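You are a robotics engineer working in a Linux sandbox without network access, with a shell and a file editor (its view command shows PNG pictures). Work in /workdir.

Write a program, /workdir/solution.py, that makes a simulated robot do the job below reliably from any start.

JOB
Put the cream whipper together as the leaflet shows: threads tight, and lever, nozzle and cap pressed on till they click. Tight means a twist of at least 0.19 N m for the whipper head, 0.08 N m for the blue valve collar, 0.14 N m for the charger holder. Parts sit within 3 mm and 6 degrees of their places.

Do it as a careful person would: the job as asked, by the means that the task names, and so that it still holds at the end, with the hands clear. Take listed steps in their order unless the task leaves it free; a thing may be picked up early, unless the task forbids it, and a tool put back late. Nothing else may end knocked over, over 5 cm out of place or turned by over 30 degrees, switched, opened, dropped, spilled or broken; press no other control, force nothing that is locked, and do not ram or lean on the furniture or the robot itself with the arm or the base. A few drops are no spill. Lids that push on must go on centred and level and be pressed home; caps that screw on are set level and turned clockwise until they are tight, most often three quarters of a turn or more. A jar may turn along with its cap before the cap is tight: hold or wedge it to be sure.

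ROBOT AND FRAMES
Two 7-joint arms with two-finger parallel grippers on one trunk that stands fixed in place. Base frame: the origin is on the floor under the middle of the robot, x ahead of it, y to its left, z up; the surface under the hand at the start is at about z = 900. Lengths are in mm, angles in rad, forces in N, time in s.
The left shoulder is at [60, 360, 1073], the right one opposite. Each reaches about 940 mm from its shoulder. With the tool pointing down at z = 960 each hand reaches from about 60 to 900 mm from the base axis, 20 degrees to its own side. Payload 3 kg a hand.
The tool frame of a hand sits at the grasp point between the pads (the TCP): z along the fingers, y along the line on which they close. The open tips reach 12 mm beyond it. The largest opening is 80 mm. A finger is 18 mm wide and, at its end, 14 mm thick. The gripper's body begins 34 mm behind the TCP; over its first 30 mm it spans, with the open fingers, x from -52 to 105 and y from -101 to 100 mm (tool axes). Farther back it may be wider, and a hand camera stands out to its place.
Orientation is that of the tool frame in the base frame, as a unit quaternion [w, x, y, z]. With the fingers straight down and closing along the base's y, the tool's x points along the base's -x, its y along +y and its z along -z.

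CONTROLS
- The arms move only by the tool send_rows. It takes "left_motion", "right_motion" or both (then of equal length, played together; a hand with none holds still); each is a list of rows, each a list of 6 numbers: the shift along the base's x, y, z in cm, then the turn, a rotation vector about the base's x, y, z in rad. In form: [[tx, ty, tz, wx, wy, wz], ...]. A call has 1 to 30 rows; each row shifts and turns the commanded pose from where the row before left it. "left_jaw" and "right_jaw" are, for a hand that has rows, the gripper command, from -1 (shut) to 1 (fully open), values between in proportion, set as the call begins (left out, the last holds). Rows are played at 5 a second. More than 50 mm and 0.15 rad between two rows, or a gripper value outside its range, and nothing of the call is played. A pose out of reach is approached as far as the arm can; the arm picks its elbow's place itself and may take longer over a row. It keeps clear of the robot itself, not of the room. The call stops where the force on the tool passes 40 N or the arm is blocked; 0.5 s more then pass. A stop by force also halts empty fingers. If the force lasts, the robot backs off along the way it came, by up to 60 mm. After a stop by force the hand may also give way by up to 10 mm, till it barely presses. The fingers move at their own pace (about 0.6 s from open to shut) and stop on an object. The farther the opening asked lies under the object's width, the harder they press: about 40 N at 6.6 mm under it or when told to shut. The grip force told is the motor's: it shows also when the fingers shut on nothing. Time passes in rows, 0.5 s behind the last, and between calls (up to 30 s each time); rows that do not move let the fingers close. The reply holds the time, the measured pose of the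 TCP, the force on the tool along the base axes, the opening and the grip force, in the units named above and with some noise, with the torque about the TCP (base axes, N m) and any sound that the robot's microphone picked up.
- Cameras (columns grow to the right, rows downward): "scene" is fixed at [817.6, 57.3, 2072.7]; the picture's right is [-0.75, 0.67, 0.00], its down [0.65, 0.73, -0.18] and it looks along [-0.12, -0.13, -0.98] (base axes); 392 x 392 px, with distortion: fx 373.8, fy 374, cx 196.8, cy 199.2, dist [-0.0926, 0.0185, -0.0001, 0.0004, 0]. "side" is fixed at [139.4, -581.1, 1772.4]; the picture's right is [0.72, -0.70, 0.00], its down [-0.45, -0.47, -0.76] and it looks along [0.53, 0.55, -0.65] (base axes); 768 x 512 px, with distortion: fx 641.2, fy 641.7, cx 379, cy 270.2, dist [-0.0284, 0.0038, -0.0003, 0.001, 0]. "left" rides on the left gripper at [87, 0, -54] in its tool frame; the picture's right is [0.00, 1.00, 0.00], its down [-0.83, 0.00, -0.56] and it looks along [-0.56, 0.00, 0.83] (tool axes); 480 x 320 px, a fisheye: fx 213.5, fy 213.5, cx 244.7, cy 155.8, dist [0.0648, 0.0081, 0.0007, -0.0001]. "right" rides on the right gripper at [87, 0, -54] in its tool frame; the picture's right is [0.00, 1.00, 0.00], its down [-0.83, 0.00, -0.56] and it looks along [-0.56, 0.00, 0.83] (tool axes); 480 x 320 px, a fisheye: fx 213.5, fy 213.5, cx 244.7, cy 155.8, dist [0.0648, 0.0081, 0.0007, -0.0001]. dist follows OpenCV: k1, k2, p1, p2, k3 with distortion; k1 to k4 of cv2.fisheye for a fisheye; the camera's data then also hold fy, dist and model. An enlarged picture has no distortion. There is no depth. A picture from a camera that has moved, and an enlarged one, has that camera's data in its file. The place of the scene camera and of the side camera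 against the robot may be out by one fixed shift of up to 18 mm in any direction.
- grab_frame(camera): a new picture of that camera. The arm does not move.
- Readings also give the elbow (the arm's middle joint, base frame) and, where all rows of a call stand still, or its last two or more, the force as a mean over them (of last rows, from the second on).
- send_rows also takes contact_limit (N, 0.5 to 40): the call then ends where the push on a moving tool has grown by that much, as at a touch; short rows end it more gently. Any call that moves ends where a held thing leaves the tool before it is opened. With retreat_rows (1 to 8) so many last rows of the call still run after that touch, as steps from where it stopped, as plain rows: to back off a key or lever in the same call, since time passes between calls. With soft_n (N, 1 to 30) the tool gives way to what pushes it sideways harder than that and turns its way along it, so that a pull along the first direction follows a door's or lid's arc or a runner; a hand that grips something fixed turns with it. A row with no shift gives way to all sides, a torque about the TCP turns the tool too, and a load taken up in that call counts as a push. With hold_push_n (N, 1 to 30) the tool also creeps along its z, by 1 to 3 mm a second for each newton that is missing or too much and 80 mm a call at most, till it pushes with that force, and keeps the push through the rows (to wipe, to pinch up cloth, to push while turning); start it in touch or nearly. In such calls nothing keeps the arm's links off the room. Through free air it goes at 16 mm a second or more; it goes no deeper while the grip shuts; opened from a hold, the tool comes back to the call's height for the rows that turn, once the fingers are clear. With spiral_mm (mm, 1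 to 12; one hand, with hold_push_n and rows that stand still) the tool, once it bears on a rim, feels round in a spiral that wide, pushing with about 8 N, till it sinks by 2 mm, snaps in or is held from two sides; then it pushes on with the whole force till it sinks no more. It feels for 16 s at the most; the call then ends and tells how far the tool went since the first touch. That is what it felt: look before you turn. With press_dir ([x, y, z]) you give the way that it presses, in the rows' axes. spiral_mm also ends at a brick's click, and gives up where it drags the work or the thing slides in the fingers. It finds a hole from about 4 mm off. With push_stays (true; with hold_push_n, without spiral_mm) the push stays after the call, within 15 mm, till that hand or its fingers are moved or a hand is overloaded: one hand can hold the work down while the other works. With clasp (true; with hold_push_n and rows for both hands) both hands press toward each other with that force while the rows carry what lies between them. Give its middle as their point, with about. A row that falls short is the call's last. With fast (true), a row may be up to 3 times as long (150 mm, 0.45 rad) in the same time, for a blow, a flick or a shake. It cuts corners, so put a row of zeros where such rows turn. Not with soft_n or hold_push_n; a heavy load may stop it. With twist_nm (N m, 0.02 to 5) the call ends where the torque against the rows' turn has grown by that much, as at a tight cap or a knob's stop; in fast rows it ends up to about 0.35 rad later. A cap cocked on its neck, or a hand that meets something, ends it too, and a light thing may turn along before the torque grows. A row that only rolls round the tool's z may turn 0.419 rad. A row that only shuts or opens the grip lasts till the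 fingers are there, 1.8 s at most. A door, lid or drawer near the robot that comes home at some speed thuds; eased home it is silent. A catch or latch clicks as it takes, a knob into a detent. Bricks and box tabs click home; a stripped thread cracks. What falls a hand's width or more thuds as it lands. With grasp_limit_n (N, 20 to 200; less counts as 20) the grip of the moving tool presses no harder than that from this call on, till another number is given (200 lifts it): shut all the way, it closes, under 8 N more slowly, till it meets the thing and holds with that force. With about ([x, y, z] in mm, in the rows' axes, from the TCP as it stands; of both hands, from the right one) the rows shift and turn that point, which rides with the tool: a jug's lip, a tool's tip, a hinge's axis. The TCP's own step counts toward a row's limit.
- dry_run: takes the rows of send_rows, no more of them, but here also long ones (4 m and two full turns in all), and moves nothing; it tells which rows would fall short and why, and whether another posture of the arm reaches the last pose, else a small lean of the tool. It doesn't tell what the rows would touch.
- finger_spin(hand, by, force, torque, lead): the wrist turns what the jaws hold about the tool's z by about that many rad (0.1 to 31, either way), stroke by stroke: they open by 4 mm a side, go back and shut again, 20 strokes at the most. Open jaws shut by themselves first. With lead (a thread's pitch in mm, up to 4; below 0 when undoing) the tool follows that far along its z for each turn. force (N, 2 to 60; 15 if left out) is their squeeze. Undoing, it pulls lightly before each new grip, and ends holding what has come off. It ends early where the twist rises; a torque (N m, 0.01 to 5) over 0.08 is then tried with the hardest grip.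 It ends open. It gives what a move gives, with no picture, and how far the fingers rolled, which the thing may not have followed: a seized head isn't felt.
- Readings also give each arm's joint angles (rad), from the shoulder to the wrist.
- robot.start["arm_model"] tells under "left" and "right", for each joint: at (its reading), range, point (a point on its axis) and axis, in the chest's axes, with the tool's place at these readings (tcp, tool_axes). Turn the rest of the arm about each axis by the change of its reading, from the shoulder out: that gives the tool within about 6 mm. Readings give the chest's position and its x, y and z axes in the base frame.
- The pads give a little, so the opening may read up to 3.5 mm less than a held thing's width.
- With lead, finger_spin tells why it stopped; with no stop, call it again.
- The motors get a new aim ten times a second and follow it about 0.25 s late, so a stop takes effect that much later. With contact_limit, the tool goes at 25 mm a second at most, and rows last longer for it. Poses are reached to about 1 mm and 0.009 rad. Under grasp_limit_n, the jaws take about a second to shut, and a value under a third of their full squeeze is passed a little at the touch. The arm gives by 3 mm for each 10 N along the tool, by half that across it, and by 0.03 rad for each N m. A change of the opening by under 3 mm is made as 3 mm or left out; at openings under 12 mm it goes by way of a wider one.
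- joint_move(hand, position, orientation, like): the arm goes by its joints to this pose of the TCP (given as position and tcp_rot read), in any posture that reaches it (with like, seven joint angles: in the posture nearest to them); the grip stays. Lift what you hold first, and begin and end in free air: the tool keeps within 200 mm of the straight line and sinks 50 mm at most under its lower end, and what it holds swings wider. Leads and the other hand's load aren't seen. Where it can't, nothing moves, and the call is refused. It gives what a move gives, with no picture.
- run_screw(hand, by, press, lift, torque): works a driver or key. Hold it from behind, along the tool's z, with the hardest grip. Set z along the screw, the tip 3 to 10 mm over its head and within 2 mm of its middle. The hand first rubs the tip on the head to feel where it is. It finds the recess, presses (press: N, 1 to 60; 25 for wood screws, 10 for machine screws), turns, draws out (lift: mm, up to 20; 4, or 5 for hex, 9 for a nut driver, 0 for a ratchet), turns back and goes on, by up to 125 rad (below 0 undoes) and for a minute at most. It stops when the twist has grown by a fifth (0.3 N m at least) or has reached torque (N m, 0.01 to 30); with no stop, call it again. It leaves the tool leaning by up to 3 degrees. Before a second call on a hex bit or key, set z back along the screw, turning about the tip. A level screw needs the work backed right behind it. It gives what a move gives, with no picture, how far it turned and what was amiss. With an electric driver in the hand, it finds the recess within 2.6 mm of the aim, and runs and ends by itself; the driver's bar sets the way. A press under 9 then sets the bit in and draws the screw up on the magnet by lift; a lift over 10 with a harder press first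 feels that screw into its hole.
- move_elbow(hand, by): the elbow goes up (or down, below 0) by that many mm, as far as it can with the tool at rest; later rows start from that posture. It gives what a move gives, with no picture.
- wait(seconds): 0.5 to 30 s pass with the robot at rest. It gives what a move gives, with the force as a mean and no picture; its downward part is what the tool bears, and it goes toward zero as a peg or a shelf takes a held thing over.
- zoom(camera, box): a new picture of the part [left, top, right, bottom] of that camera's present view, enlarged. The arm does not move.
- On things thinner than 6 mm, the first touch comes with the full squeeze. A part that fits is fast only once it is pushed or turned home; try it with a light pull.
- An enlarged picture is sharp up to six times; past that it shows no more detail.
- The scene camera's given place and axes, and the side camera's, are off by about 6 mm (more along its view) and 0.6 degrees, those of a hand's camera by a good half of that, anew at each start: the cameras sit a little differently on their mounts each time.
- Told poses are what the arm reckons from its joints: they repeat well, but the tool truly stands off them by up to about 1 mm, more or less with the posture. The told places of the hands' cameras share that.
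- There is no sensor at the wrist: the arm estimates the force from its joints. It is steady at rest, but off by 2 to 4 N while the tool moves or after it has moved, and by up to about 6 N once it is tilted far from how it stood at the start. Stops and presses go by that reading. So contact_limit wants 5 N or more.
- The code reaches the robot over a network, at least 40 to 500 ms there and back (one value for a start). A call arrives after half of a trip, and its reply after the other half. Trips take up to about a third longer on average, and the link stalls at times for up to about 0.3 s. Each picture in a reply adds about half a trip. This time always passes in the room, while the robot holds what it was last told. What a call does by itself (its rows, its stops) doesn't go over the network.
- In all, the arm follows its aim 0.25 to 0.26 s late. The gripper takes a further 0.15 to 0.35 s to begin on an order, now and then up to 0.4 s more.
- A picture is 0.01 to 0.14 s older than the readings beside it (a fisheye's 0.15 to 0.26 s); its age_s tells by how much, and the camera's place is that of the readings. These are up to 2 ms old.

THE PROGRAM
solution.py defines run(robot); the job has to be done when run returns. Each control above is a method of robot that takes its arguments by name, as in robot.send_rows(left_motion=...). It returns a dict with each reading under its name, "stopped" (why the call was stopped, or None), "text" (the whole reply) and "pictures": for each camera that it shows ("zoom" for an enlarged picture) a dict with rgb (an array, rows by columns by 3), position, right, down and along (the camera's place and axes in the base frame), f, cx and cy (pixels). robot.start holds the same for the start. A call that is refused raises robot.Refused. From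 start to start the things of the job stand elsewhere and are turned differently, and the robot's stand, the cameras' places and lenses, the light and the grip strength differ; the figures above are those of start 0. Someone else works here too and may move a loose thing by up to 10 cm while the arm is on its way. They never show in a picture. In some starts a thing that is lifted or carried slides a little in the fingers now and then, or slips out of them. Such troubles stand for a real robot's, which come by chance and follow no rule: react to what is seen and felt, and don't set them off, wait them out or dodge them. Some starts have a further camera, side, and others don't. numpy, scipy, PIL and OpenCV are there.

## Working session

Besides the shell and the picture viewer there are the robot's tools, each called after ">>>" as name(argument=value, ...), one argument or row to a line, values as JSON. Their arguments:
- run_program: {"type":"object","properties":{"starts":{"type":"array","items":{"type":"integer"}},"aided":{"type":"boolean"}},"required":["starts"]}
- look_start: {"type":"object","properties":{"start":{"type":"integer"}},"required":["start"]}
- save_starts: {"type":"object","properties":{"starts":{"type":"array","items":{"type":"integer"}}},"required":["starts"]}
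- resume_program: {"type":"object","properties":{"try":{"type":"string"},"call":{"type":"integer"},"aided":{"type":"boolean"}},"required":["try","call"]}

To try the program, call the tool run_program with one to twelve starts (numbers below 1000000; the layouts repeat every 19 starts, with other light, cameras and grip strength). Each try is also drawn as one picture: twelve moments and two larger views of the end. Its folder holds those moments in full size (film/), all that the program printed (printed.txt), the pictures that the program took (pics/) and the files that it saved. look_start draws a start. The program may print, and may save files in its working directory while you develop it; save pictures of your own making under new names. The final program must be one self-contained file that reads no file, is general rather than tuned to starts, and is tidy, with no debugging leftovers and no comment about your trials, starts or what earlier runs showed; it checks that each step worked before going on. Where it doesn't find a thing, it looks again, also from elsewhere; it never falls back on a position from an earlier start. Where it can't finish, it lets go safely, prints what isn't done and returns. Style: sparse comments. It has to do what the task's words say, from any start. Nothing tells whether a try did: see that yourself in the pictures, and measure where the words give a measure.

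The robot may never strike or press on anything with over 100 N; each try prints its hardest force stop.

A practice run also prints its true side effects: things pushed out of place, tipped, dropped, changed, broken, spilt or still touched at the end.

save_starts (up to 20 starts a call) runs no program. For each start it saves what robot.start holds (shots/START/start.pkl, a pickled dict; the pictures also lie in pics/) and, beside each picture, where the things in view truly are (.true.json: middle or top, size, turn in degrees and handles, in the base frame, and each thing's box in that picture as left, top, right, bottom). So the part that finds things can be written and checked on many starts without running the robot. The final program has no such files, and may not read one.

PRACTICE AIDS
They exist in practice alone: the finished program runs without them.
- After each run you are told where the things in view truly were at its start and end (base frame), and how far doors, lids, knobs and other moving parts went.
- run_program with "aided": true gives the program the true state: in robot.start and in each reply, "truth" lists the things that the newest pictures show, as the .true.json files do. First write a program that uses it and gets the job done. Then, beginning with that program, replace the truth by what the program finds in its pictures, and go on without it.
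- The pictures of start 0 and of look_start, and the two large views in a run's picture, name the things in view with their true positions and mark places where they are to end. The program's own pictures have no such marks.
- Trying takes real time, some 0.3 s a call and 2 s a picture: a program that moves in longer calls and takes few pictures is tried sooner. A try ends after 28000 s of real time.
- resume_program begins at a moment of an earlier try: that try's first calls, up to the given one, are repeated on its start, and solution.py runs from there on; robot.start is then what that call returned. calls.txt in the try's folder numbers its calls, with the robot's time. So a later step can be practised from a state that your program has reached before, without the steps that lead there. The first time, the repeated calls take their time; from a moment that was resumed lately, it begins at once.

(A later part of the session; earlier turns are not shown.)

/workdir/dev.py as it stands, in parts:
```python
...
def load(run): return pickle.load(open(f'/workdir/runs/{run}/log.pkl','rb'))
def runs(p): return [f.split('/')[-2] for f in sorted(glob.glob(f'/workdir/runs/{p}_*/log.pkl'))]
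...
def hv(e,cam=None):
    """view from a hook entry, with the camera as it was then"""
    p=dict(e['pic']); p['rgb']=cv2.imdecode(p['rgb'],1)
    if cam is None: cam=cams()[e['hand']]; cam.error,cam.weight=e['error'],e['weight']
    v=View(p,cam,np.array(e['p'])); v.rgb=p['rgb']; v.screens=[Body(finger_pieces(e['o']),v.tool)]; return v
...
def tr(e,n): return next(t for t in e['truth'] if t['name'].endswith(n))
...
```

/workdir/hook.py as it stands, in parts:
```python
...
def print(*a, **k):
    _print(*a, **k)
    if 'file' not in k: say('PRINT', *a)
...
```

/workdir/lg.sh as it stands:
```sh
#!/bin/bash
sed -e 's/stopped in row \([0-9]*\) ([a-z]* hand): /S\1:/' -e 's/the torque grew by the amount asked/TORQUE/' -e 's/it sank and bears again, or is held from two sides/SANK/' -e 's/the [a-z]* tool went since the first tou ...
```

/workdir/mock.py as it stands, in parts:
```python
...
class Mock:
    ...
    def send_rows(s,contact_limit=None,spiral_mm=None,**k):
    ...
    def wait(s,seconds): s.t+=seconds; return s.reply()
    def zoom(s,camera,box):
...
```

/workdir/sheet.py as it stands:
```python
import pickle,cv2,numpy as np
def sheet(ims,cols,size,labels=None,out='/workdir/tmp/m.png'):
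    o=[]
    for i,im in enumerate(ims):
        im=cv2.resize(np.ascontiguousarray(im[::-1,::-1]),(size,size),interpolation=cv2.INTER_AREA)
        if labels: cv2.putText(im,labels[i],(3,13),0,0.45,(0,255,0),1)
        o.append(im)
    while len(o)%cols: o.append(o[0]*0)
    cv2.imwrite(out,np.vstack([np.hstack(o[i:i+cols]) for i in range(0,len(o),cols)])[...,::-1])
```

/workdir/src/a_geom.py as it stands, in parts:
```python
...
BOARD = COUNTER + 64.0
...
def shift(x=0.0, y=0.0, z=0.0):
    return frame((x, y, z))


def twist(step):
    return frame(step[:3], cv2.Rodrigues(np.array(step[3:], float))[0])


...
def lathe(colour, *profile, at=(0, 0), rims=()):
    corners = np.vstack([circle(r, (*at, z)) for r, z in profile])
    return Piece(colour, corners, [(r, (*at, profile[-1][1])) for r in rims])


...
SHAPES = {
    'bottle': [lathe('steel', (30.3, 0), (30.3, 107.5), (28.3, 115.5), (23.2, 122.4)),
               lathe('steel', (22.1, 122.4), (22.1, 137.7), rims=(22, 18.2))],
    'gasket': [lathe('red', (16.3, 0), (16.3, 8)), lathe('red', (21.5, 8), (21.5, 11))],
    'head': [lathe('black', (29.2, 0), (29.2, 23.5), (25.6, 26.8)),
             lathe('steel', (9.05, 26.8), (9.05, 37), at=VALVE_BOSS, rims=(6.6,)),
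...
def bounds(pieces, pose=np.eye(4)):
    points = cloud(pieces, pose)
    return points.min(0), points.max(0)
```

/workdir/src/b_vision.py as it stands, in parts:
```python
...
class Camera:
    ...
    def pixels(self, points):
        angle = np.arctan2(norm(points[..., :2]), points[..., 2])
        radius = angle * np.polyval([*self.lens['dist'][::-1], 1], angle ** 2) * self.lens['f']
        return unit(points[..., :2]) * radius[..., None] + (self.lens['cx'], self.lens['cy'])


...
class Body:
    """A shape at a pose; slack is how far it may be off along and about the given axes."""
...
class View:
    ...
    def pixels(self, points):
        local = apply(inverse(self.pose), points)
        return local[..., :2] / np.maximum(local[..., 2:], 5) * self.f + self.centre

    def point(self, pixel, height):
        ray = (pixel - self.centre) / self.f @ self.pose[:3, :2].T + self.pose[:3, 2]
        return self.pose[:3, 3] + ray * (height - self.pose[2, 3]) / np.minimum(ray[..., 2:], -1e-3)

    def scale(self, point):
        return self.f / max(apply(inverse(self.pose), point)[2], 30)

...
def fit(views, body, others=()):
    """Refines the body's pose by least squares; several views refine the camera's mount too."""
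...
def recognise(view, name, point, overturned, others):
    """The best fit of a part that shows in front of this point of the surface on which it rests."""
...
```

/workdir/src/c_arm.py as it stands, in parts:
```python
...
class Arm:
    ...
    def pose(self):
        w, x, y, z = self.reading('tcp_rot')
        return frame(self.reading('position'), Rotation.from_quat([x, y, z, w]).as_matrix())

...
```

View /workdir/runs/016_start70/film.png

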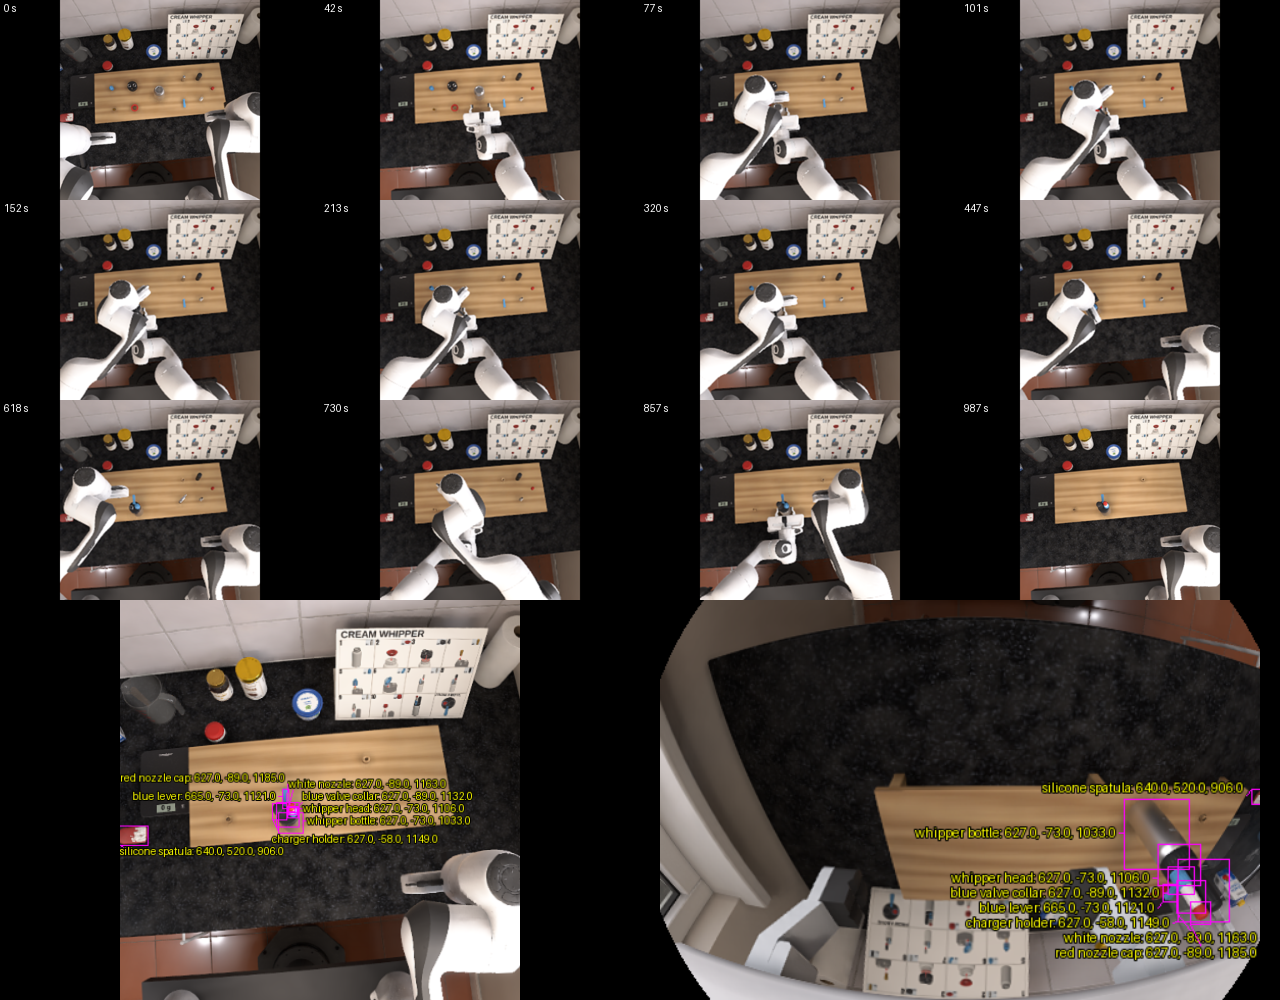

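```bash
cd /workdir && grep "STAGE {" runs/016_start*/log.txt; grep -h "twist" runs/016_start*/log.txt | awk '{print $7, $3, $5}' | sort | awk '{a[$1]=a[$1]" "$2} END{for(k in a) print k, a[k]}'; grep -B3 -A30 "STAGED lay, yaw -34" runs/016_start63/log.txt | ./lg.sh | cut -c1-230
```

```text
runs/016_start57/log.txt:   0.0 STAGE {'cap': 'lay', 'charger': 'seat', 'nozzle': 'lay', 'valve': 'lay'}
runs/016_start58/log.txt:   0.0 STAGE {}
runs/016_start59/log.txt:   0.0 STAGE {'cap': 'lay', 'head': 'seat', 'holder': 'lay', 'collar': 'lay'}
runs/016_start60/log.txt:   0.0 STAGE {}
runs/016_start61/log.txt:   0.0 STAGE {'charger': 'lay', 'valve': 'lay', 'holder': 'lay'}
runs/016_start62/log.txt:   0.0 STAGE {'gasket': 'seat', 'cap': 'lay', 'valve': 'lay', 'nozzle': 'lay'}
runs/016_start63/log.txt:   0.0 STAGE {'gasket': 'seat', 'holder': 'lay', 'cap': 'lay', 'collar': 'lay'}
runs/016_start65/log.txt:   0.0 STAGE {}
runs/016_start67/log.txt:   0.0 STAGE {'valve': 'lay', 'cap': 'seat', 'holder': 'lay', 'collar': 'lay'}
runs/016_start70/log.txt:   0.0 STAGE {'valve': 'lay', 'head': 'seat', 'nozzle': 'lay', 'charger': 'lay'}
runs/016_start75/log.txt:   0.0 STAGE {}
runs/016_start86/log.txt:   0.0 STAGE {}
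holder  0.07 0.11 0.12 0.13 0.13 0.14 0.17 0.17 0.18 0.19 0.19 0.19 0.23 0.28 0.28 0.29 0.30 0.30 0.33 0.38 0.40 0.54
head  0.23 0.41 0.45 0.45 0.45 0.47 0.47 0.51 0.51 0.59 0.59 0.60 0.61 0.62 0.63 0.64 0.64 0.67 0.69 0.69 0.73 0.75 0.77 0.92
collar  -0.01 0.05 0.05 0.09 0.12 0.20 0.20 0.21 0.22 0.22 0.22 0.25 0.26 0.26 0.28 0.29 0.31 0.35 0.37 0.37 0.37 0.43
 525.5 inspect right q0.69 err [-0.8  0.  -0. ] dyaw -0.3 cam [-2.7  1.5  1.  -0.  -0.3 -0.1]
 525.5 PLAN holder right yaw 0 lean 0 bottle [579.1 -23. ] | bottle 580,-23,964 y-10 t0
 537.8 gripped holder q0.72 skew 0 err [-0.7 -0.4 -0.1] o 25.9 26.6
 550 PRINT holder: STAGED lay,yaw -34
 550 trouble [ 683.  -262.2 1043.2] | holder 656,-244,964 y-34 t90
 552.2 cleared | holder 656,-244,964 y-34 t90
 555.8 scan right [ 683.2 -262.7]
 555.8   found holder q0.80 err [-1.5 -0.   0. ] tilt 90/true 90
 563.2 PLAN holder right yaw 146 lean 42 bottle [579.1  21.8] | bottle 580,22,964 y-10 t0
 577.2 gripped holder q0.64 skew 48 err [-2.   0.8 -0.1] tilt 90/true 90 o 25.7 26.6
 590 hover holder yaw 64 lean 48 q0.66 whipper err [-0.9 -0.7 -0. ] dyaw -0.8 held q0.67 [38.8  0.  41.2] err [-0.9  0.1  1.8] tilt 0/true 179
 593.9     lower/go [ 579.7   16.  1236.2] F [-1.5  1.7  0. ] o 25.7 26.6 | holder 582,20,1178 y244 t179
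 595.5     lower/go [ 579.4   17.  1236. ] F [-2.1  1.   1.6] o 25.7 26.9 | holder 582,21,1178 y244 t179
 612.6     attempt/lower [ 579.    19.2 1236.1] F [-1.7  0.5  5.6] o 25.7 27.1 | holder 581,23,1177 y245 t179 went [-0.3,2.7,0]
 612.6 lower holder False off [ 0.   2.2 66.2] | holder 581,23,1177 y245 t179
 614.5 hover holder yaw 49 lean 48 q0.63 whipper err [-0.4 -0.5 -0. ] dyaw -0.9 held q0.83 [38.8  0.  41.2] err [-0.7  0.2  2.1] tilt 1/true 180
 618.3     lower/go [ 578.9   16.8 1236.2] F [-0.3  1.6  0.8] o 25.7 27.1 | holder 582,20,1178 y229 t179
 619.9     lower/go [ 577.6   17.6 1236.3] F [-0.7  1.7  1.1] o 25.7 26.9 | holder 581,21,1178 y229 t179
 637.1     attempt/lower [ 578.2   19.  1236. ] F [-2.1  0.4  7.9] o 25.7 27.1 | holder 582,23,1177 y230 t179 went [0.7,1.9,-0.1]
 637.1 lower holder False off [-0.2  1.1 66.1] | holder 582,23,1177 y230 t179
 638.8 hover holder yaw 49 lean 48 q0.63 whipper err [-0.7 -0.4 -0. ] dyaw -0.8 held q0.83 [38.8  0.  41.2] err [-0.8 -0.4  2. ] tilt 0/true 180
 642.5     lower/go [ 578.6   18.2 1236.3] F [-1.4  1.   0.3] o 25.7 26.5 | holder 582,21,1178 y230 t180
 644.1     lower/go [ 578.2   18.6 1236.2] F [-1.2  1.7  0.3] o 25.7 26.8 | holder 581,22,1178 y230 t180
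 661.3     attempt/lower [ 577.8   21.1 1236.2] F [-1.5  0.9  7.7] o 25.7 26.7 | holder 581,24,1178 y228 t180 went [-0.3,2.8,0]
 661.3 lower holder False off [-0.3  3.1 66.3] | holder 581,24,1178 y228 t180
 661.3 PRINT holder: it does not go onto its seat
 661.3 trouble [ 577.8   21.1 1236.2] | holder 581,24,1178 y228 t180
 670.3     set_down/go [ 637.5 -230.6  982.1] F [ 0.5 -1.1  0.7] o 25 27.1 | holder 656,-244,961 y-35 t90
 672.7 cleared | holder 656,-244,961 y-35 t90
 680.5 scan right [ 637.6 -230.9]
 680.5   found holder q0.83 err [-1.1 -0.3  3. ] tilt 90/true 90
 680.5 PLAN holder right yaw -35 lean 30 bottle [578.2   6.6] | bottle 579,7,964 y-9 t0
 690.5 inspect right q0.69 err [ 0.   0.5 -0. ] dyaw -0.9 cam [-2.7  1.6  1.2 -0.  -0.2 -0.1]
 702.4 gripped holder q0.77 skew 60 err [ 0.1 -0.2  2.4] tilt 90/true 90 o 25 26.8
```

```bash
cd /workdir; grep -B4 -A6 "did not get it" runs/016_start59/log.txt | ./lg.sh | cut -c1-200; echo; grep -A16 "STAGED seat" runs/016_start62/log.txt | ./lg.sh | cut -c1-200; echo; grep -A12 "STAGED lay, yaw 170" runs/016_start63/log.txt | ./lg.sh | cut -c1-200; echo; grep -B4 -A16 "slipped out" runs/016_start65/log.txt | ./lg.sh | cut -c1-200; echo; grep -B3 -A9 "slipped out" runs/016_start70/log.txt | ./lg.sh | cut -c1-200
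```

```text
  34.2 inspect right q0.70 err [ 0.1 -0.6  0. ] cam [-2.7  4.5 10.3 -0.1 -0.2 -0.1]
  53.9 hold right q0.57 [ 657.9  -10.6 1019.1] | bottle 660,-10,964 y0 t0
  59.5 PLAN gasket left yaw 75 lean 0 bottle [571.2 -29.7] | bottle 571,-29,964 y0 t0
  67.9 inspect left q0.66 err [-0.5  0.1  0. ] cam [ 2.5  0.3 -2.4 -0.   0.1 -0. ]
  78.1 PRINT gasket: the fingers did not get it
  78.1 trouble [599.7 139.7 979.4] | gasket 600,140,964 y0 t0
  80.9 cleared | gasket 600,140,964 y0 t0
  85 scan left [599.5 138.2]
  85   found gasket q1.00 err [-0.4  0.1  0. ]
  92.1 PLAN gasket left yaw 0 lean 0 bottle [571.1 -30.5] | bottle 571,-31,964 y0 t0
  99.2 inspect left q0.65 err [ 0.2  0.9 -0. ] cam [ 2.5  0.3 -2.6 -0.   0.1 -0. ]

  91 PRINT gasket: STAGED seat
  91 trouble [ 628.7  -35.8 1128.7] | gasket 628,-35,1094 y0 t0
  93.7 cleared | gasket 628,-36,1094 y0 t0
  95.3 scan left [628.8 -35.7]
 103.6 on_seat gasket q0.97 err [ 0.3 -0.3  2.1]
 103.6 PLAN gasket left yaw 0 lean 0 bottle [629.6 -35.9] | bottle 627,-36,964 y0 t0
 110.2 inspect left q0.30 err [2.6 0.1 0. ] cam [ 1.8 -2.8 -2.   0.5 -0.  -0.1]
 118.7 gripped gasket q0.95 skew 2 err [0.4 0.7 0.6] tilt 2/true 0 o 43.6 26.7
 119.9     pick/go [ 627.3  -36.  1135.5] F [ 0.3  0.9 -1. ] o 27.2 0 | gasket 627,-35,1094 y-4 t0 S4:the held thing left the tool; the commanded pose is now the measured one
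 119.9 PRINT gasket: it slipped out of the fingers
 119.9 trouble [ 627.3  -36.  1135.5] | gasket 627,-35,1094 y-4 t0
 122.4 cleared | gasket 627,-36,1094 y-4 t0
 124.4 scan left [627.3 -35.9]
 132.8 on_seat gasket q0.97 err [0.2 0.4 0.5]
 145.8 probe gasket 1.1 | gasket 627,-36,1094 y-4 t0 | bottle 627,-36,964 y0 t0
 145.8 PRINT gasket: in place (+1.1 mm)
 152.5 inspect left q0.50 err [0.9 0.4 0. ] cam [ 2.1 -3.3 -1.8  0.5 -0.  -0.1]

 873.8 PRINT cap: STAGED lay,yaw 170
 873.8 trouble [ 641.9 -315.8 1012.5] | cap 656,-319,964 y172 t180
 876.2 cleared | cap 656,-319,964 y172 t180
 884.7 scan right [ 641.6 -316.4]
 884.7   found cap q0.97 err [-1.1 -0.4  0. ] tilt 180/true 180
 884.7 PLAN cap right yaw -30 lean 42 bottle [578.5   7. ] | bottle 579,7,964 y-10 t0
 890.9 PRINT cap: it is no longer where it was seen
 890.9 trouble [ 681.3 -334.8 1011.4] | cap 690,-359,964 y171 t180
 893.4 cleared | cap 690,-359,964 y171 t180
 897 scan right [ 654.9 -319.4]
 897   found cap q0.97 err [-1.2  0.4  0. ] tilt 180/true 180
 897 PLAN cap right yaw 45 lean 42 bottle [578.5   7. ] | bottle 579,7,964 y-9 t0
 909.3 gripped cap q1.00 skew 138 err [ 0.5 -0.1  0. ] tilt 180/true 180 o 18.2 26.9

 462.4     grip/grip [ 745.2 -310.5 1016.1] F [0.6 0.8 1. ] o 17.3 32.1 | charger 745,-311,964 y0 t1 head pan,tilt: [-0.246,0.438]
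 462.4 gripped charger q0.97 skew 0 err [ 0.1  0.6 -0. ] o 17.3 32.1
 463.8     pick/go [ 745.  -310.5 1042. ] F [-2.2 -0.8 -1.3] o 17.3 31.7 | charger 745,-311,990 y0 t1 head pan,tilt: [-0.246,0.438]
 467     travel/go [ 659.2 -179.4 1227.2] F [-0.1  0.3 -0.2] o 0 22.7 | charger 659,-179,961 y-55 t90 head pan,tilt: [-0.246,0.438] heard: thud S13:the held thing left the tool; the commanded pose is 
 467 PRINT charger: it slipped out of the fingers
 467 trouble [ 659.2 -179.4 1227.2] | charger 659,-179,961 y-55 t90
 468.2     grip/grip [ 659.  -178.9 1227.5] F [ 0.3  1.  -0.6] o 29.9 0 | charger 659,-179,961 y-55 t90 head pan,tilt: [-0.246,0.438]
 469.6     set_down/go [ 659.2 -179.  1251.8] F [0.5 1.2 0.3] o 29.9 0.1 | charger 659,-179,961 y-55 t90 head pan,tilt: [-0.246,0.438]
 469.6 cleared | charger 659,-179,961 y-55 t90
 472.3     travel/go [ 599.2 -179.1 1210.3] F [ 0.5 -0.6  0.4] o 79.9 0 | charger 659,-179,961 y-55 t90 head pan,tilt: [-0.246,0.438]
 472.3 scan right [ 659.2 -179. ]
 472.3   found charger q0.71 err [-1.3  0.5  3. ] tilt 90/true 90
 476.9     slide_bottle/go [ 578.6   41.5 1018.7] F [-1.7 -2.8 -6.5] o 59 31.8 | charger 659,-179,961 y-55 t90 head pan,tilt: [-0.246,0.438]
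 478.4     grip/grip [ 578.6   41.5 1018.7] F [-2.  -2.9 -0.8] o 65.2 0.1 | charger 659,-179,961 y-55 t90 head pan,tilt: [-0.246,0.438]
 479.6     grip/grip [ 578.6   41.5 1018.6] F [-2.1 -2.8 -0.8] o 59 31.5 | charger 659,-179,961 y-55 t90 head pan,tilt: [-0.246,0.438]
 479.6 PLAN charger right yaw 125 lean 30 bottle [579.6  40.8] | bottle 580,41,964 y-10 t0
 482.8     travel/go [ 578.6   40.3 1209.2] F [-0.4 -0.2 -1.5] o 79.9 0.1 | charger 659,-179,961 y-55 t90 head pan,tilt: [-0.246,0.438]
 487.3     travel/go [ 580.2   40.6 1209.9] F [ 0.6  1.1 -1. ] o 79.9 0.1 | charger 659,-179,961 y-55 t90 head pan,tilt: [-0.246,0.438]
 487.3 inspect right q0.69 err [ 0.2  0.2 -0. ] dyaw -1.5 cam [-3.1 -1.1  3.2  0.2  0.4  0.3]
 495.7     travel/go [ 637.8 -149.4 1094.1] F [-0.6 -0.3  0.1] o 34.6 0.1 | charger 659,-179,961 y-55 t90 head pan,tilt: [-0.246,0.438]
 496.9     travel/go [ 637.2 -148.9 1015.4] F [-0.7 -0.5  0. ] o 34.6 0.1 | charger 659,-179,961 y-55 t90 head pan,tilt: [-0.246,0.438]

 910.7 PLAN cap right yaw 0 lean 0 bottle [626.7 -73.2] | bottle 627,-73,964 y-28 t0
 923 gripped cap q1.00 skew 0 err [ 0.2  0.2 -0. ] o 18 38.2
 924.4     pick/go [ 725.4 -479.9 1002.5] F [-2.1  1.  -1.2] o 0 27.4 | cap 724,-480,964 y-8 t0 S4:the held thing left the tool; the commanded pose is now the measured one
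 924.4 PRINT cap: it slipped out of the fingers
 924.4 trouble [ 725.4 -479.9 1002.5] | cap 724,-480,964 y-8 t0
 927 cleared | cap 724,-480,964 y-8 t0
 929.4 scan right [ 725.2 -479.8]
 929.4   found cap q1.00 err [0.5 0.5 0. ]
 929.4 PLAN cap right yaw 0 lean 0 bottle [626.7 -73.2] | bottle 627,-73,964 y-28 t0
 939.1 gripped cap q1.00 skew 0 err [ 0.4  0.2 -0.1] o 18 37.9
 946 hover cap yaw -74 lean 0 q0.65 whipper err [-0.6  0.2 -0. ] dyaw 0.2 held q0.98 [-0.5  0.  14.4] err [0.1 0.2 0.5]
 952.4     lower/go [ 626.5  -87.9 1193.3] F [-2.5 -1.   1.1] o 17.7 38.1 | cap 627,-89,1178 y-88 t0
 952.4 lower cap True off [-0.1  0.   1.9] | cap 627,-89,1178 y-88 t0
```

```bash
cd /workdir && cat dev.py; cat tmp/t_cap.py
```

```text
import pickle,glob,sys,time,numpy as np,cv2
np.set_printoptions(precision=2,suppress=True,linewidth=200)
for f in sorted(glob.glob('/workdir/src/*.py')): exec(compile(open(f).read(),f,'exec'))
from sheet import sheet
def qpose(p,q): return frame(p,Rotation.from_quat([*q[1:],q[0]]).as_matrix())
def true_poses(truth):
    o={}
    for t in truth:
        n=t['name'].split()[-1]
        if n in SHAPES:
            T=shift(*t['centre'][:2],t['foot_top_z'][0])@turn(z=t['yaw']+90)
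            if n=='lever': T=T@shift(18.65)
            o[n]=T
    return o
MOUNT0=frame((87,0,-54),np.array([[0,1,0],[-0.8276,0,-0.5613],[-0.5613,0,0.8276]]).T)
def load(run): return pickle.load(open(f'/workdir/runs/{run}/log.pkl','rb'))
def runs(p): return [f.split('/')[-2] for f in sorted(glob.glob(f'/workdir/runs/{p}_*/log.pkl'))]
ST0=pickle.load(open('/workdir/shots/0/start.pkl','rb'))
def cams(): return {h:Camera(ST0['pictures'][h]) for h in('left','right')}
def mkview(e,C):
    v=View(e['pic'],C[e['hand']],np.array(e['p'])); v.rgb=e['pic']['rgb']; v.screens=[Body(finger_pieces(e['o']),v.tool)]; return v
def draw(v,*bodies):
    im=v.rgb.copy()
    for b in bodies:
        oth=[o for o in bodies if o is not b]
        p,n,c=v.outline(b,oth)
        for u in v.pixels(p): cv2.circle(im,tuple((u*16).astype(int).tolist()),14,(0,255,0),-1,cv2.LINE_AA,4)
    return im
def calibrated(L):
    C=cams()
    for h,ns in(('left',('collar','gasket')),('right',('lever','holder','cap'))):
        for e in L:
            if e['hand']==h and e['n'] in ns and (e['tag']=='pre' or e['tag']=='after' and e['n']=='gasket' or e['tag']=='lifted' and e['n'] in('collar','lever','cap')):
                T=true_poses(e['truth'])
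                if e['n'] in T: fit([mkview(e,C)],Body(SHAPES[e['n']],T[e['n']],(1.5,1.5,0.3,0,0,0) if not C[h].calibrated else (.6,.6,.3,0,0,0)),calibrate=True)
    return C
SEATS=dict(valve=shift(*VALVE_BOSS,25),collar=shift(*VALVE_BOSS,26.5),lever=shift(*PIN,26.5),charger=shift(*CHARGER_BOSS,25),holder=shift(*CHARGER_BOSS,26.5),nozzle=shift(*VALVE_BOSS,54.5),cap=shift(*VALVE_BOSS,90))
GRIP=dict(gasket=15,head=21,valve=27,collar=26,lever=14,charger=52,holder=58,nozzle=26,cap=14)
def hv(e,cam=None):
    """view from a hook entry, with the camera as it was then"""
    p=dict(e['pic']); p['rgb']=cv2.imdecode(p['rgb'],1)
    if cam is None: cam=cams()[e['hand']]; cam.error,cam.weight=e['error'],e['weight']
    v=View(p,cam,np.array(e['p'])); v.rgb=p['rgb']; v.screens=[Body(finger_pieces(e['o']),v.tool)]; return v
def asm(done): return SHAPES['bottle']+[p for n in done for p in placed(SHAPES[n],shift(*PARTS[n].seat))]
def tagged(L,*tags): return [e for e in L if all(t in e['tag'] for t in tags)]
def tr(e,n): return next(t for t in e['truth'] if t['name'].endswith(n))
def board_of(e):
    b=Board.__new__(Board); b.pose=shift(*tr(e,'board')['centre'][:2],BOARD); b.half=np.array([155,390]); return b
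from dev import *
for r in runs('014')+runs('013')[:4]:
    L=load(r); res=[]
    for e in L:
        if 'scan' in e['tag'] and e['box'][0]!=95:
          for n in('cap','valve'):
            try: t=tr(e,n)
            except StopIteration: continue
            v=hv(e); c=np.array(t['centre']); u=v.pixels(c)
            if (abs(u-240)<100).all():
                b=best_of([recognise(v,n,v.point(u,BOARD),o,[]) for o in(0,1)]); res.append('%s %d/%.0f q%.2f'%(n,t['tilt'],tilt(b.pose),b.quality))
    print(r,*res,sep='; ')
```

```bash
cd /workdir && grep -E "PLAN gasket|gripped gasket" runs/01[346]_start*/log.txt | awk '{ if ($3=="PLAN") printf "%s yaw %s: ", substr($1,6,11), $7; else print $(NF-1), $NF}'; cat > tmp/t_hold.py <<'E'
from dev import *
ims=[]
for r in runs('014')+runs('016'):
    L=load(r); res=[]
    for e in L:
        for n in('holder','charger','valve','nozzle','collar'):
            if e['n']!=n or not(('scan' in e['tag'] and e['box'][0]!=95) or e['tag'][-3:]==['pick','look','view']): continue
            t=tr(e,n)
            if not 80<t['tilt']<100: continue
            v=hv(e); c=np.array(t['centre']); u=v.pixels(c)
            if not (abs(u-240)<120).all() or c[2]<950: continue
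            b=recognise(v,n,v.point(u,BOARD),True,[])
            h=bounds(SHAPES[n])[1][2]
            a=fit([v],Body(b.pieces,b.pose,b.slack)); f=fit([v],Body(b.pieces,b.pose@shift(z=h)@twist([0,0,0,*(b.pose[2,:3]*np.pi)]),b.slack))
            res.append('%s %s %.2f/%.2f'%(n,'scan' if 'scan' in e['tag'] else 'PICK',a.quality,f.quality))
            if n=='holder':
                k=int(50*v.scale(c)); x,y=u.astype(int); im=np.pad(v.rgb,((400,400),(400,400),(0,0)))[y+400-k:y+400+k,x+400-k:x+400+k]
                ims.append(cv2.resize((255*(im/255.)**.6).astype(np.uint8),(300,300)))
    print(r,*res,sep='; ')
sheet(ims,5,300)
E
export PYTHONPATH=.:$PYTHONPATH OMP_NUM_THREADS=1 OPENBLAS_NUM_THREADS=1; cat sheet.py; python tmp/t_hold.py
```

```text
013_start19 yaw 0: 27.9 3.0
013_start20 yaw 0: 26.4 3.6
013_start21 yaw 0: 25.6 4.1
013_start23 yaw -90: 27.8 2.9
013_start23 yaw -90: 27.5 3.3
013_start23 yaw -90: 27.5 2.1
013_start23 yaw -90: 27.2 3.0
013_start23 yaw -90: 013_start23 yaw -135: 27.8 3.1
013_start23 yaw -135: 27.5 3.1
013_start25 yaw -90: 27.7 3.1
013_start29 yaw 0: 28.1 3.2
013_start37 yaw -120: 27.8 3.2
016_start57 yaw 0: 27.8 2.9
016_start58 yaw 0: 27.8 3.2
016_start59 yaw 75: 016_start59 yaw 0: 27.8 2.7
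016_start60 yaw 0: 27.8 3.0
016_start61 yaw 0: 26.0 4.6
016_start62 yaw 0: 26.4 3.7
016_start62 yaw 0: 43.6 26.7
016_start63 yaw 15: 27.5 1.7
016_start65 yaw 0: 25.9 3.7
016_start67 yaw 0: 28.1 3.3
016_start70 yaw 0: 26.5 3.5
016_start75 yaw -135: 26.2 3.4
016_start86 yaw 0: 28.1 2.7
import pickle,cv2,numpy as np
def sheet(ims,cols,size,labels=None,out='/workdir/tmp/m.png'):
    o=[]
    for i,im in enumerate(ims):
        im=cv2.resize(np.ascontiguousarray(im[::-1,::-1]),(size,size),interpolation=cv2.INTER_AREA)
        if labels: cv2.putText(im,labels[i],(3,13),0,0.45,(0,255,0),1)
        o.append(im)
    while len(o)%cols: o.append(o[0]*0)
    cv2.imwrite(out,np.vstack([np.hstack(o[i:i+cols]) for i in range(0,len(o),cols)])[...,::-1])
014_start38
014_start39
014_start42
014_start46
014_start48
014_start56
016_start57; valve scan 0.63/0.48; valve PICK 0.88/0.47
016_start58
016_start59; collar scan 0.92/0.58; collar PICK 0.77/0.43; holder scan 0.77/0.56; holder PICK 0.86/0.66
016_start60
016_start61; valve scan 0.67/0.34; valve scan 0.63/0.52; valve scan 0.60/0.41; valve scan 0.66/0.39; valve scan 0.71/0.42; valve scan 0.63/0.43; valve scan 0.63/0.39; valve scan 0.63/0.39; valve scan 0.62/0.42
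016_start62; nozzle scan 0.93/0.59; nozzle PICK 0.78/0.39
016_start63; collar scan 0.92/0.60; collar PICK 0.81/0.52; holder scan 0.72/0.45; holder PICK 0.94/0.65; holder scan 0.83/0.44; holder PICK 0.77/0.47
016_start65; charger scan 0.61/0.33; charger PICK 0.40/0.21
016_start67; valve scan 0.60/0.55; valve PICK 0.88/0.48; collar scan 0.94/0.64; collar PICK 0.77/0.48; holder scan 0.71/0.55; holder scan 0.72/0.54; holder PICK 0.96/0.61
016_start70; charger scan 0.54/0.21; charger scan 0.45/0.26; charger scan 0.55/0.44; charger PICK 0.33/0.19; nozzle scan 0.95/0.60; nozzle PICK 0.94/0.38
016_start75
016_start86
```

```bash
cd /workdir && grep -E " 7[5-9]\.[0-9] s" runs/016_start59/calls.txt; cat > solution.py <<'E'
def run(robot):
    def p(r): print(r['clock'], r['left_position'], r['left_opening'], r['left_finger_force'], r['stopped'] if 'stopped' in r else '')
    p(robot.start)
    for i in range(3): p(robot.wait(seconds=0.5))
    robot.zoom(camera='left', box=[185, 60, 305, 180])
    for i in range(3): p(robot.send_rows(left_motion=[[0,0,1,0,0,0]]*2))
    robot.zoom(camera='left', box=[185, 60, 305, 180])
    for j in (24, 21): p(robot.send_rows(left_motion=[[0,0,0,0,0,0]], left_jaw=j/40-1)); p(robot.wait(seconds=0.5))
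    robot.zoom(camera='left', box=[185, 60, 305, 180])
E
cat > tmp/t_ch.py <<'E'
from dev import *
ims=[];lab=[]
for r in runs('016'):
    L=load(r)
    for e in L:
        n='charger'
        if e['n']!=n or not(('scan' in e['tag'] and e['box'][0]!=95) or e['tag'][-3:]==['pick','look','view']): continue
        t=tr(e,n); v=hv(e); c=np.array(t['centre']); u=v.pixels(c)
        if r.endswith('57'):
            if abs(e['clock']-499)>1.5: continue
            c=np.array([839,134,964.]); u=v.pixels(c)
        elif not 80<t['tilt']<100: continue
        if not (abs(u-240)<150).all(): continue
        k=int(50*v.scale(c)); x,y=u.astype(int); im=np.pad(v.rgb,((400,400),(400,400),(0,0)))[y+400-k:y+400+k,x+400-k:x+400+k]
        ims.append(im); lab.append('%s %.0f %s'%(r[-2:],e['clock'],e['tag'][-3]))
sheet(ims,4,300,lab)
E
export PYTHONPATH=.:$PYTHONPATH OMP_NUM_THREADS=1 OPENBLAS_NUM_THREADS=1; python tmp/t_ch.py
```

```text
46 75.3 s send_rows
47 76.8 s send_rows
48 78.1 s send_rows
49 79.4 s send_rows
```

View /workdir/tmp/m.png

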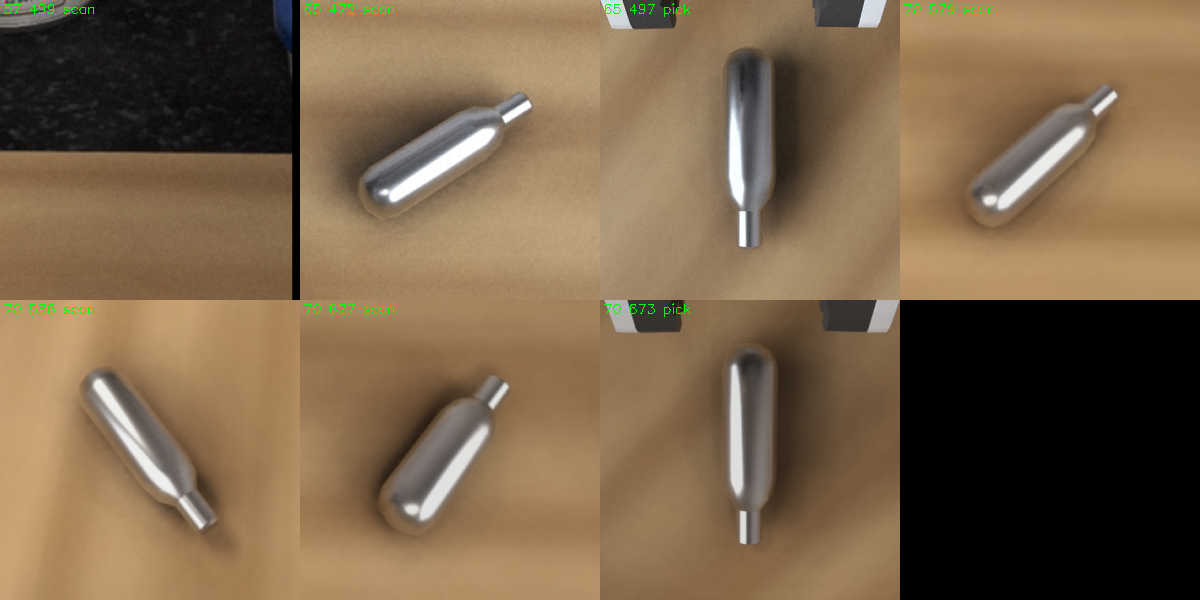

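>>> resume_program(
  try="016_start59",
  call=48,
)

```text
start 59: the program ran to its end; ended at 91 s after 13 calls; force stops 0; side effects: whipper bottle is still touched; picture: runs/017_start59/film.png
truly, at the start (base frame, mm): whipper bottle middle [660.0, -10.0, 1033.0], turned -90.0 degrees; red gasket middle [600.0, 140.0, 969.0], turned -90.0 degrees; brass valve middle [600.0, 260.0, 977.0], turned -90.0 degrees; cream charger middle [745.0, -160.0, 997.0], turned -90.0 degrees; whipper head middle [730.0, 145.0, 982.0], turned -90.0 degrees; blue valve collar middle [730.0, 270.0, 983.0], turned -90.0 degrees; blue lever middle [601.0, -150.0, 972.0], turned -90.0 degrees; charger holder middle [745.0, -250.0, 1000.0], turned -90.0 degrees; white nozzle middle [615.0, -250.0, 986.0], turned -90.0 degrees; red nozzle cap middle [675.0, -330.0, 972.0], turned -90.0 degrees
truly, at the end (base frame, mm): whipper bottle middle [571.0, -29.0, 1033.0], turned -90.0 degrees; red gasket middle [600.0, 140.0, 969.0], turned -90.0 degrees; brass valve middle [600.0, 260.0, 977.0], turned -90.0 degrees; cream charger middle [745.0, -160.0, 997.0], turned -90.0 degrees; whipper head middle [730.0, 145.0, 982.0], turned -90.0 degrees; blue valve collar middle [730.0, 270.0, 983.0], turned -90.0 degrees; blue lever middle [601.0, -150.0, 972.0], turned -90.0 degrees; charger holder middle [745.0, -250.0, 1000.0], turned -90.0 degrees; white nozzle middle [615.0, -250.0, 986.0], turned -90.0 degrees; red nozzle cap middle [675.0, -330.0, 972.0], turned -90.0 degrees; pastry board middle [685.0, -10.0, 938.0], turned -90.0 degrees; kitchen scale tare button middle [664.0, 415.0, 919.0], slid to -0.0 (shut 0.0, open 2.0); dial middle [890.0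, 300.0, 948.0], turned to 0.0 degrees (shut 0.0, open 355.0); kitchen timer middle [890.0, 300.0, 917.0], turned -90.0 degrees; kitchen scale middle [750.0, 470.0, 909.0], turned -90.0 degrees; lid middle [960.0, 0.0, 944.0], turned -82.0 degrees
truly, parts that move: kitchen scale tare button slides from 0 (shut) to 2 (open) mm: -0 at the start, -0 to -0 on the way, -0 at the end; dial turns from 0 (shut) to 355 (open) degrees: 0 at the start, 0 to 0 on the way, 0 at the end
78.1 [599.7, 139.5, 979.5] 27.5 0.5 None
79.3 [599.7, 139.5, 979.4] 27.8 4.1 None
80.4 [599.7, 139.5, 979.5] 27.8 3.7 None
81.6 [599.7, 139.5, 979.6] 27.8 3.8 None
83.0 [599.5, 139.5, 998.6] 27.5 2.2 None
84.0 [599.5, 139.6, 1019.2] 27.5 2.7 None
85.1 [599.2, 139.8, 1039.2] 27.5 2.9 None
86.5 [599.3, 139.8, 1038.9] 19.4 22.2 stopped in row 1 (left hand): the held thing left the tool; the commanded pose is now the measured one
87.7 [599.3, 139.8, 1039.0] 23.8 0.0 None
89.1 [599.3, 139.8, 1039.0] 20.6 0.0 None
90.2 [599.3, 139.8, 1039.0] 20.6 0.1 None
```

```bash
cd /workdir && cat > tmp/t_ch2.py <<'E'
from dev import *
base=SHAPES['charger']
def slim(d,dz=0): return [lathe('steel', (4.3, 0), (4.3, 11.1)), lathe('steel', (4.3, 11.1), (7.45-d, 15.4), (9-d, 21.3), (9-d, 58), (7.4-d, 62.9-dz*.7), (3.1, 65.6-dz))]
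for r in runs('014')+runs('016'):
    L=load(r)
    for e in L:
        n='charger'
        if not(('scan' in e['tag'] and e['box'][0]!=95) or e['tag'][-3:]==['pick','look','view'] or r.startswith('014') and e['box'][0]!=95): continue
        try: t=tr(e,n)
        except StopIteration: continue
        if not 80<t['tilt']<100 or t['centre'][2]<950: continue
        v=hv(e); c=np.array(t['centre']); u=v.pixels(c)
        if not (abs(u-240)<120).all(): continue
        b=recognise(v,n,v.point(u,BOARD),True,[])
        print(r,e['clock'],e['tag'][-3:-2],'%.1f px/mm %.2f |'%(v.scale(c),b.quality),*['%.2f'%fit([v],Body(slim(*d),b.pose,(2,2,.3,.3,.3,3))).quality for d in((0,0),(.3,0),(.5,.5),(.7,.7),(1,1))])
E
export PYTHONPATH=.:$PYTHONPATH OMP_NUM_THREADS=1 OPENBLAS_NUM_THREADS=1; python tmp/t_ch2.py
```

```text
014_start38 182.5 ['scan'] 2.5 px/mm 0.75 | 0.60 0.75 0.72 0.58 0.49
014_start38 188.6 ['scan'] 2.4 px/mm 0.73 | 0.63 0.68 0.66 0.61 0.53
014_start42 225.6 ['scan'] 2.3 px/mm 0.78 | 0.73 0.69 0.45 0.50 0.51
014_start42 234.6 ['scan'] 2.2 px/mm 0.79 | 0.75 0.64 0.48 0.38 0.42
014_start46 160.3 ['scan'] 2.5 px/mm 0.74 | 0.71 0.72 0.60 0.53 0.50
014_start46 167.0 ['scan'] 2.4 px/mm 0.45 | 0.44 0.43 0.49 0.47 0.39
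014_start56 193.6 ['scan'] 2.5 px/mm 0.55 | 0.53 0.49 0.49 0.48 0.56
014_start56 206.5 ['scan'] 2.5 px/mm 0.61 | 0.50 0.52 0.47 0.39 0.39
016_start65 472.3 ['scan'] 2.5 px/mm 0.71 | 0.60 0.50 0.56 0.50 0.54
016_start65 496.9 ['pick'] 4.5 px/mm 0.41 | 0.39 0.37 0.29 0.37 0.44
016_start70 578.8 ['scan'] 2.5 px/mm 0.55 | 0.54 0.43 0.46 0.37 0.35
016_start70 586.4 ['scan'] 2.5 px/mm 0.49 | 0.45 0.39 0.39 0.43 0.46
016_start70 626.6 ['scan'] 2.2 px/mm 0.57 | 0.56 0.54 0.59 0.67 0.69
016_start70 672.9 ['pick'] 4.5 px/mm 0.39 | 0.38 0.38 0.41 0.39 0.45
```

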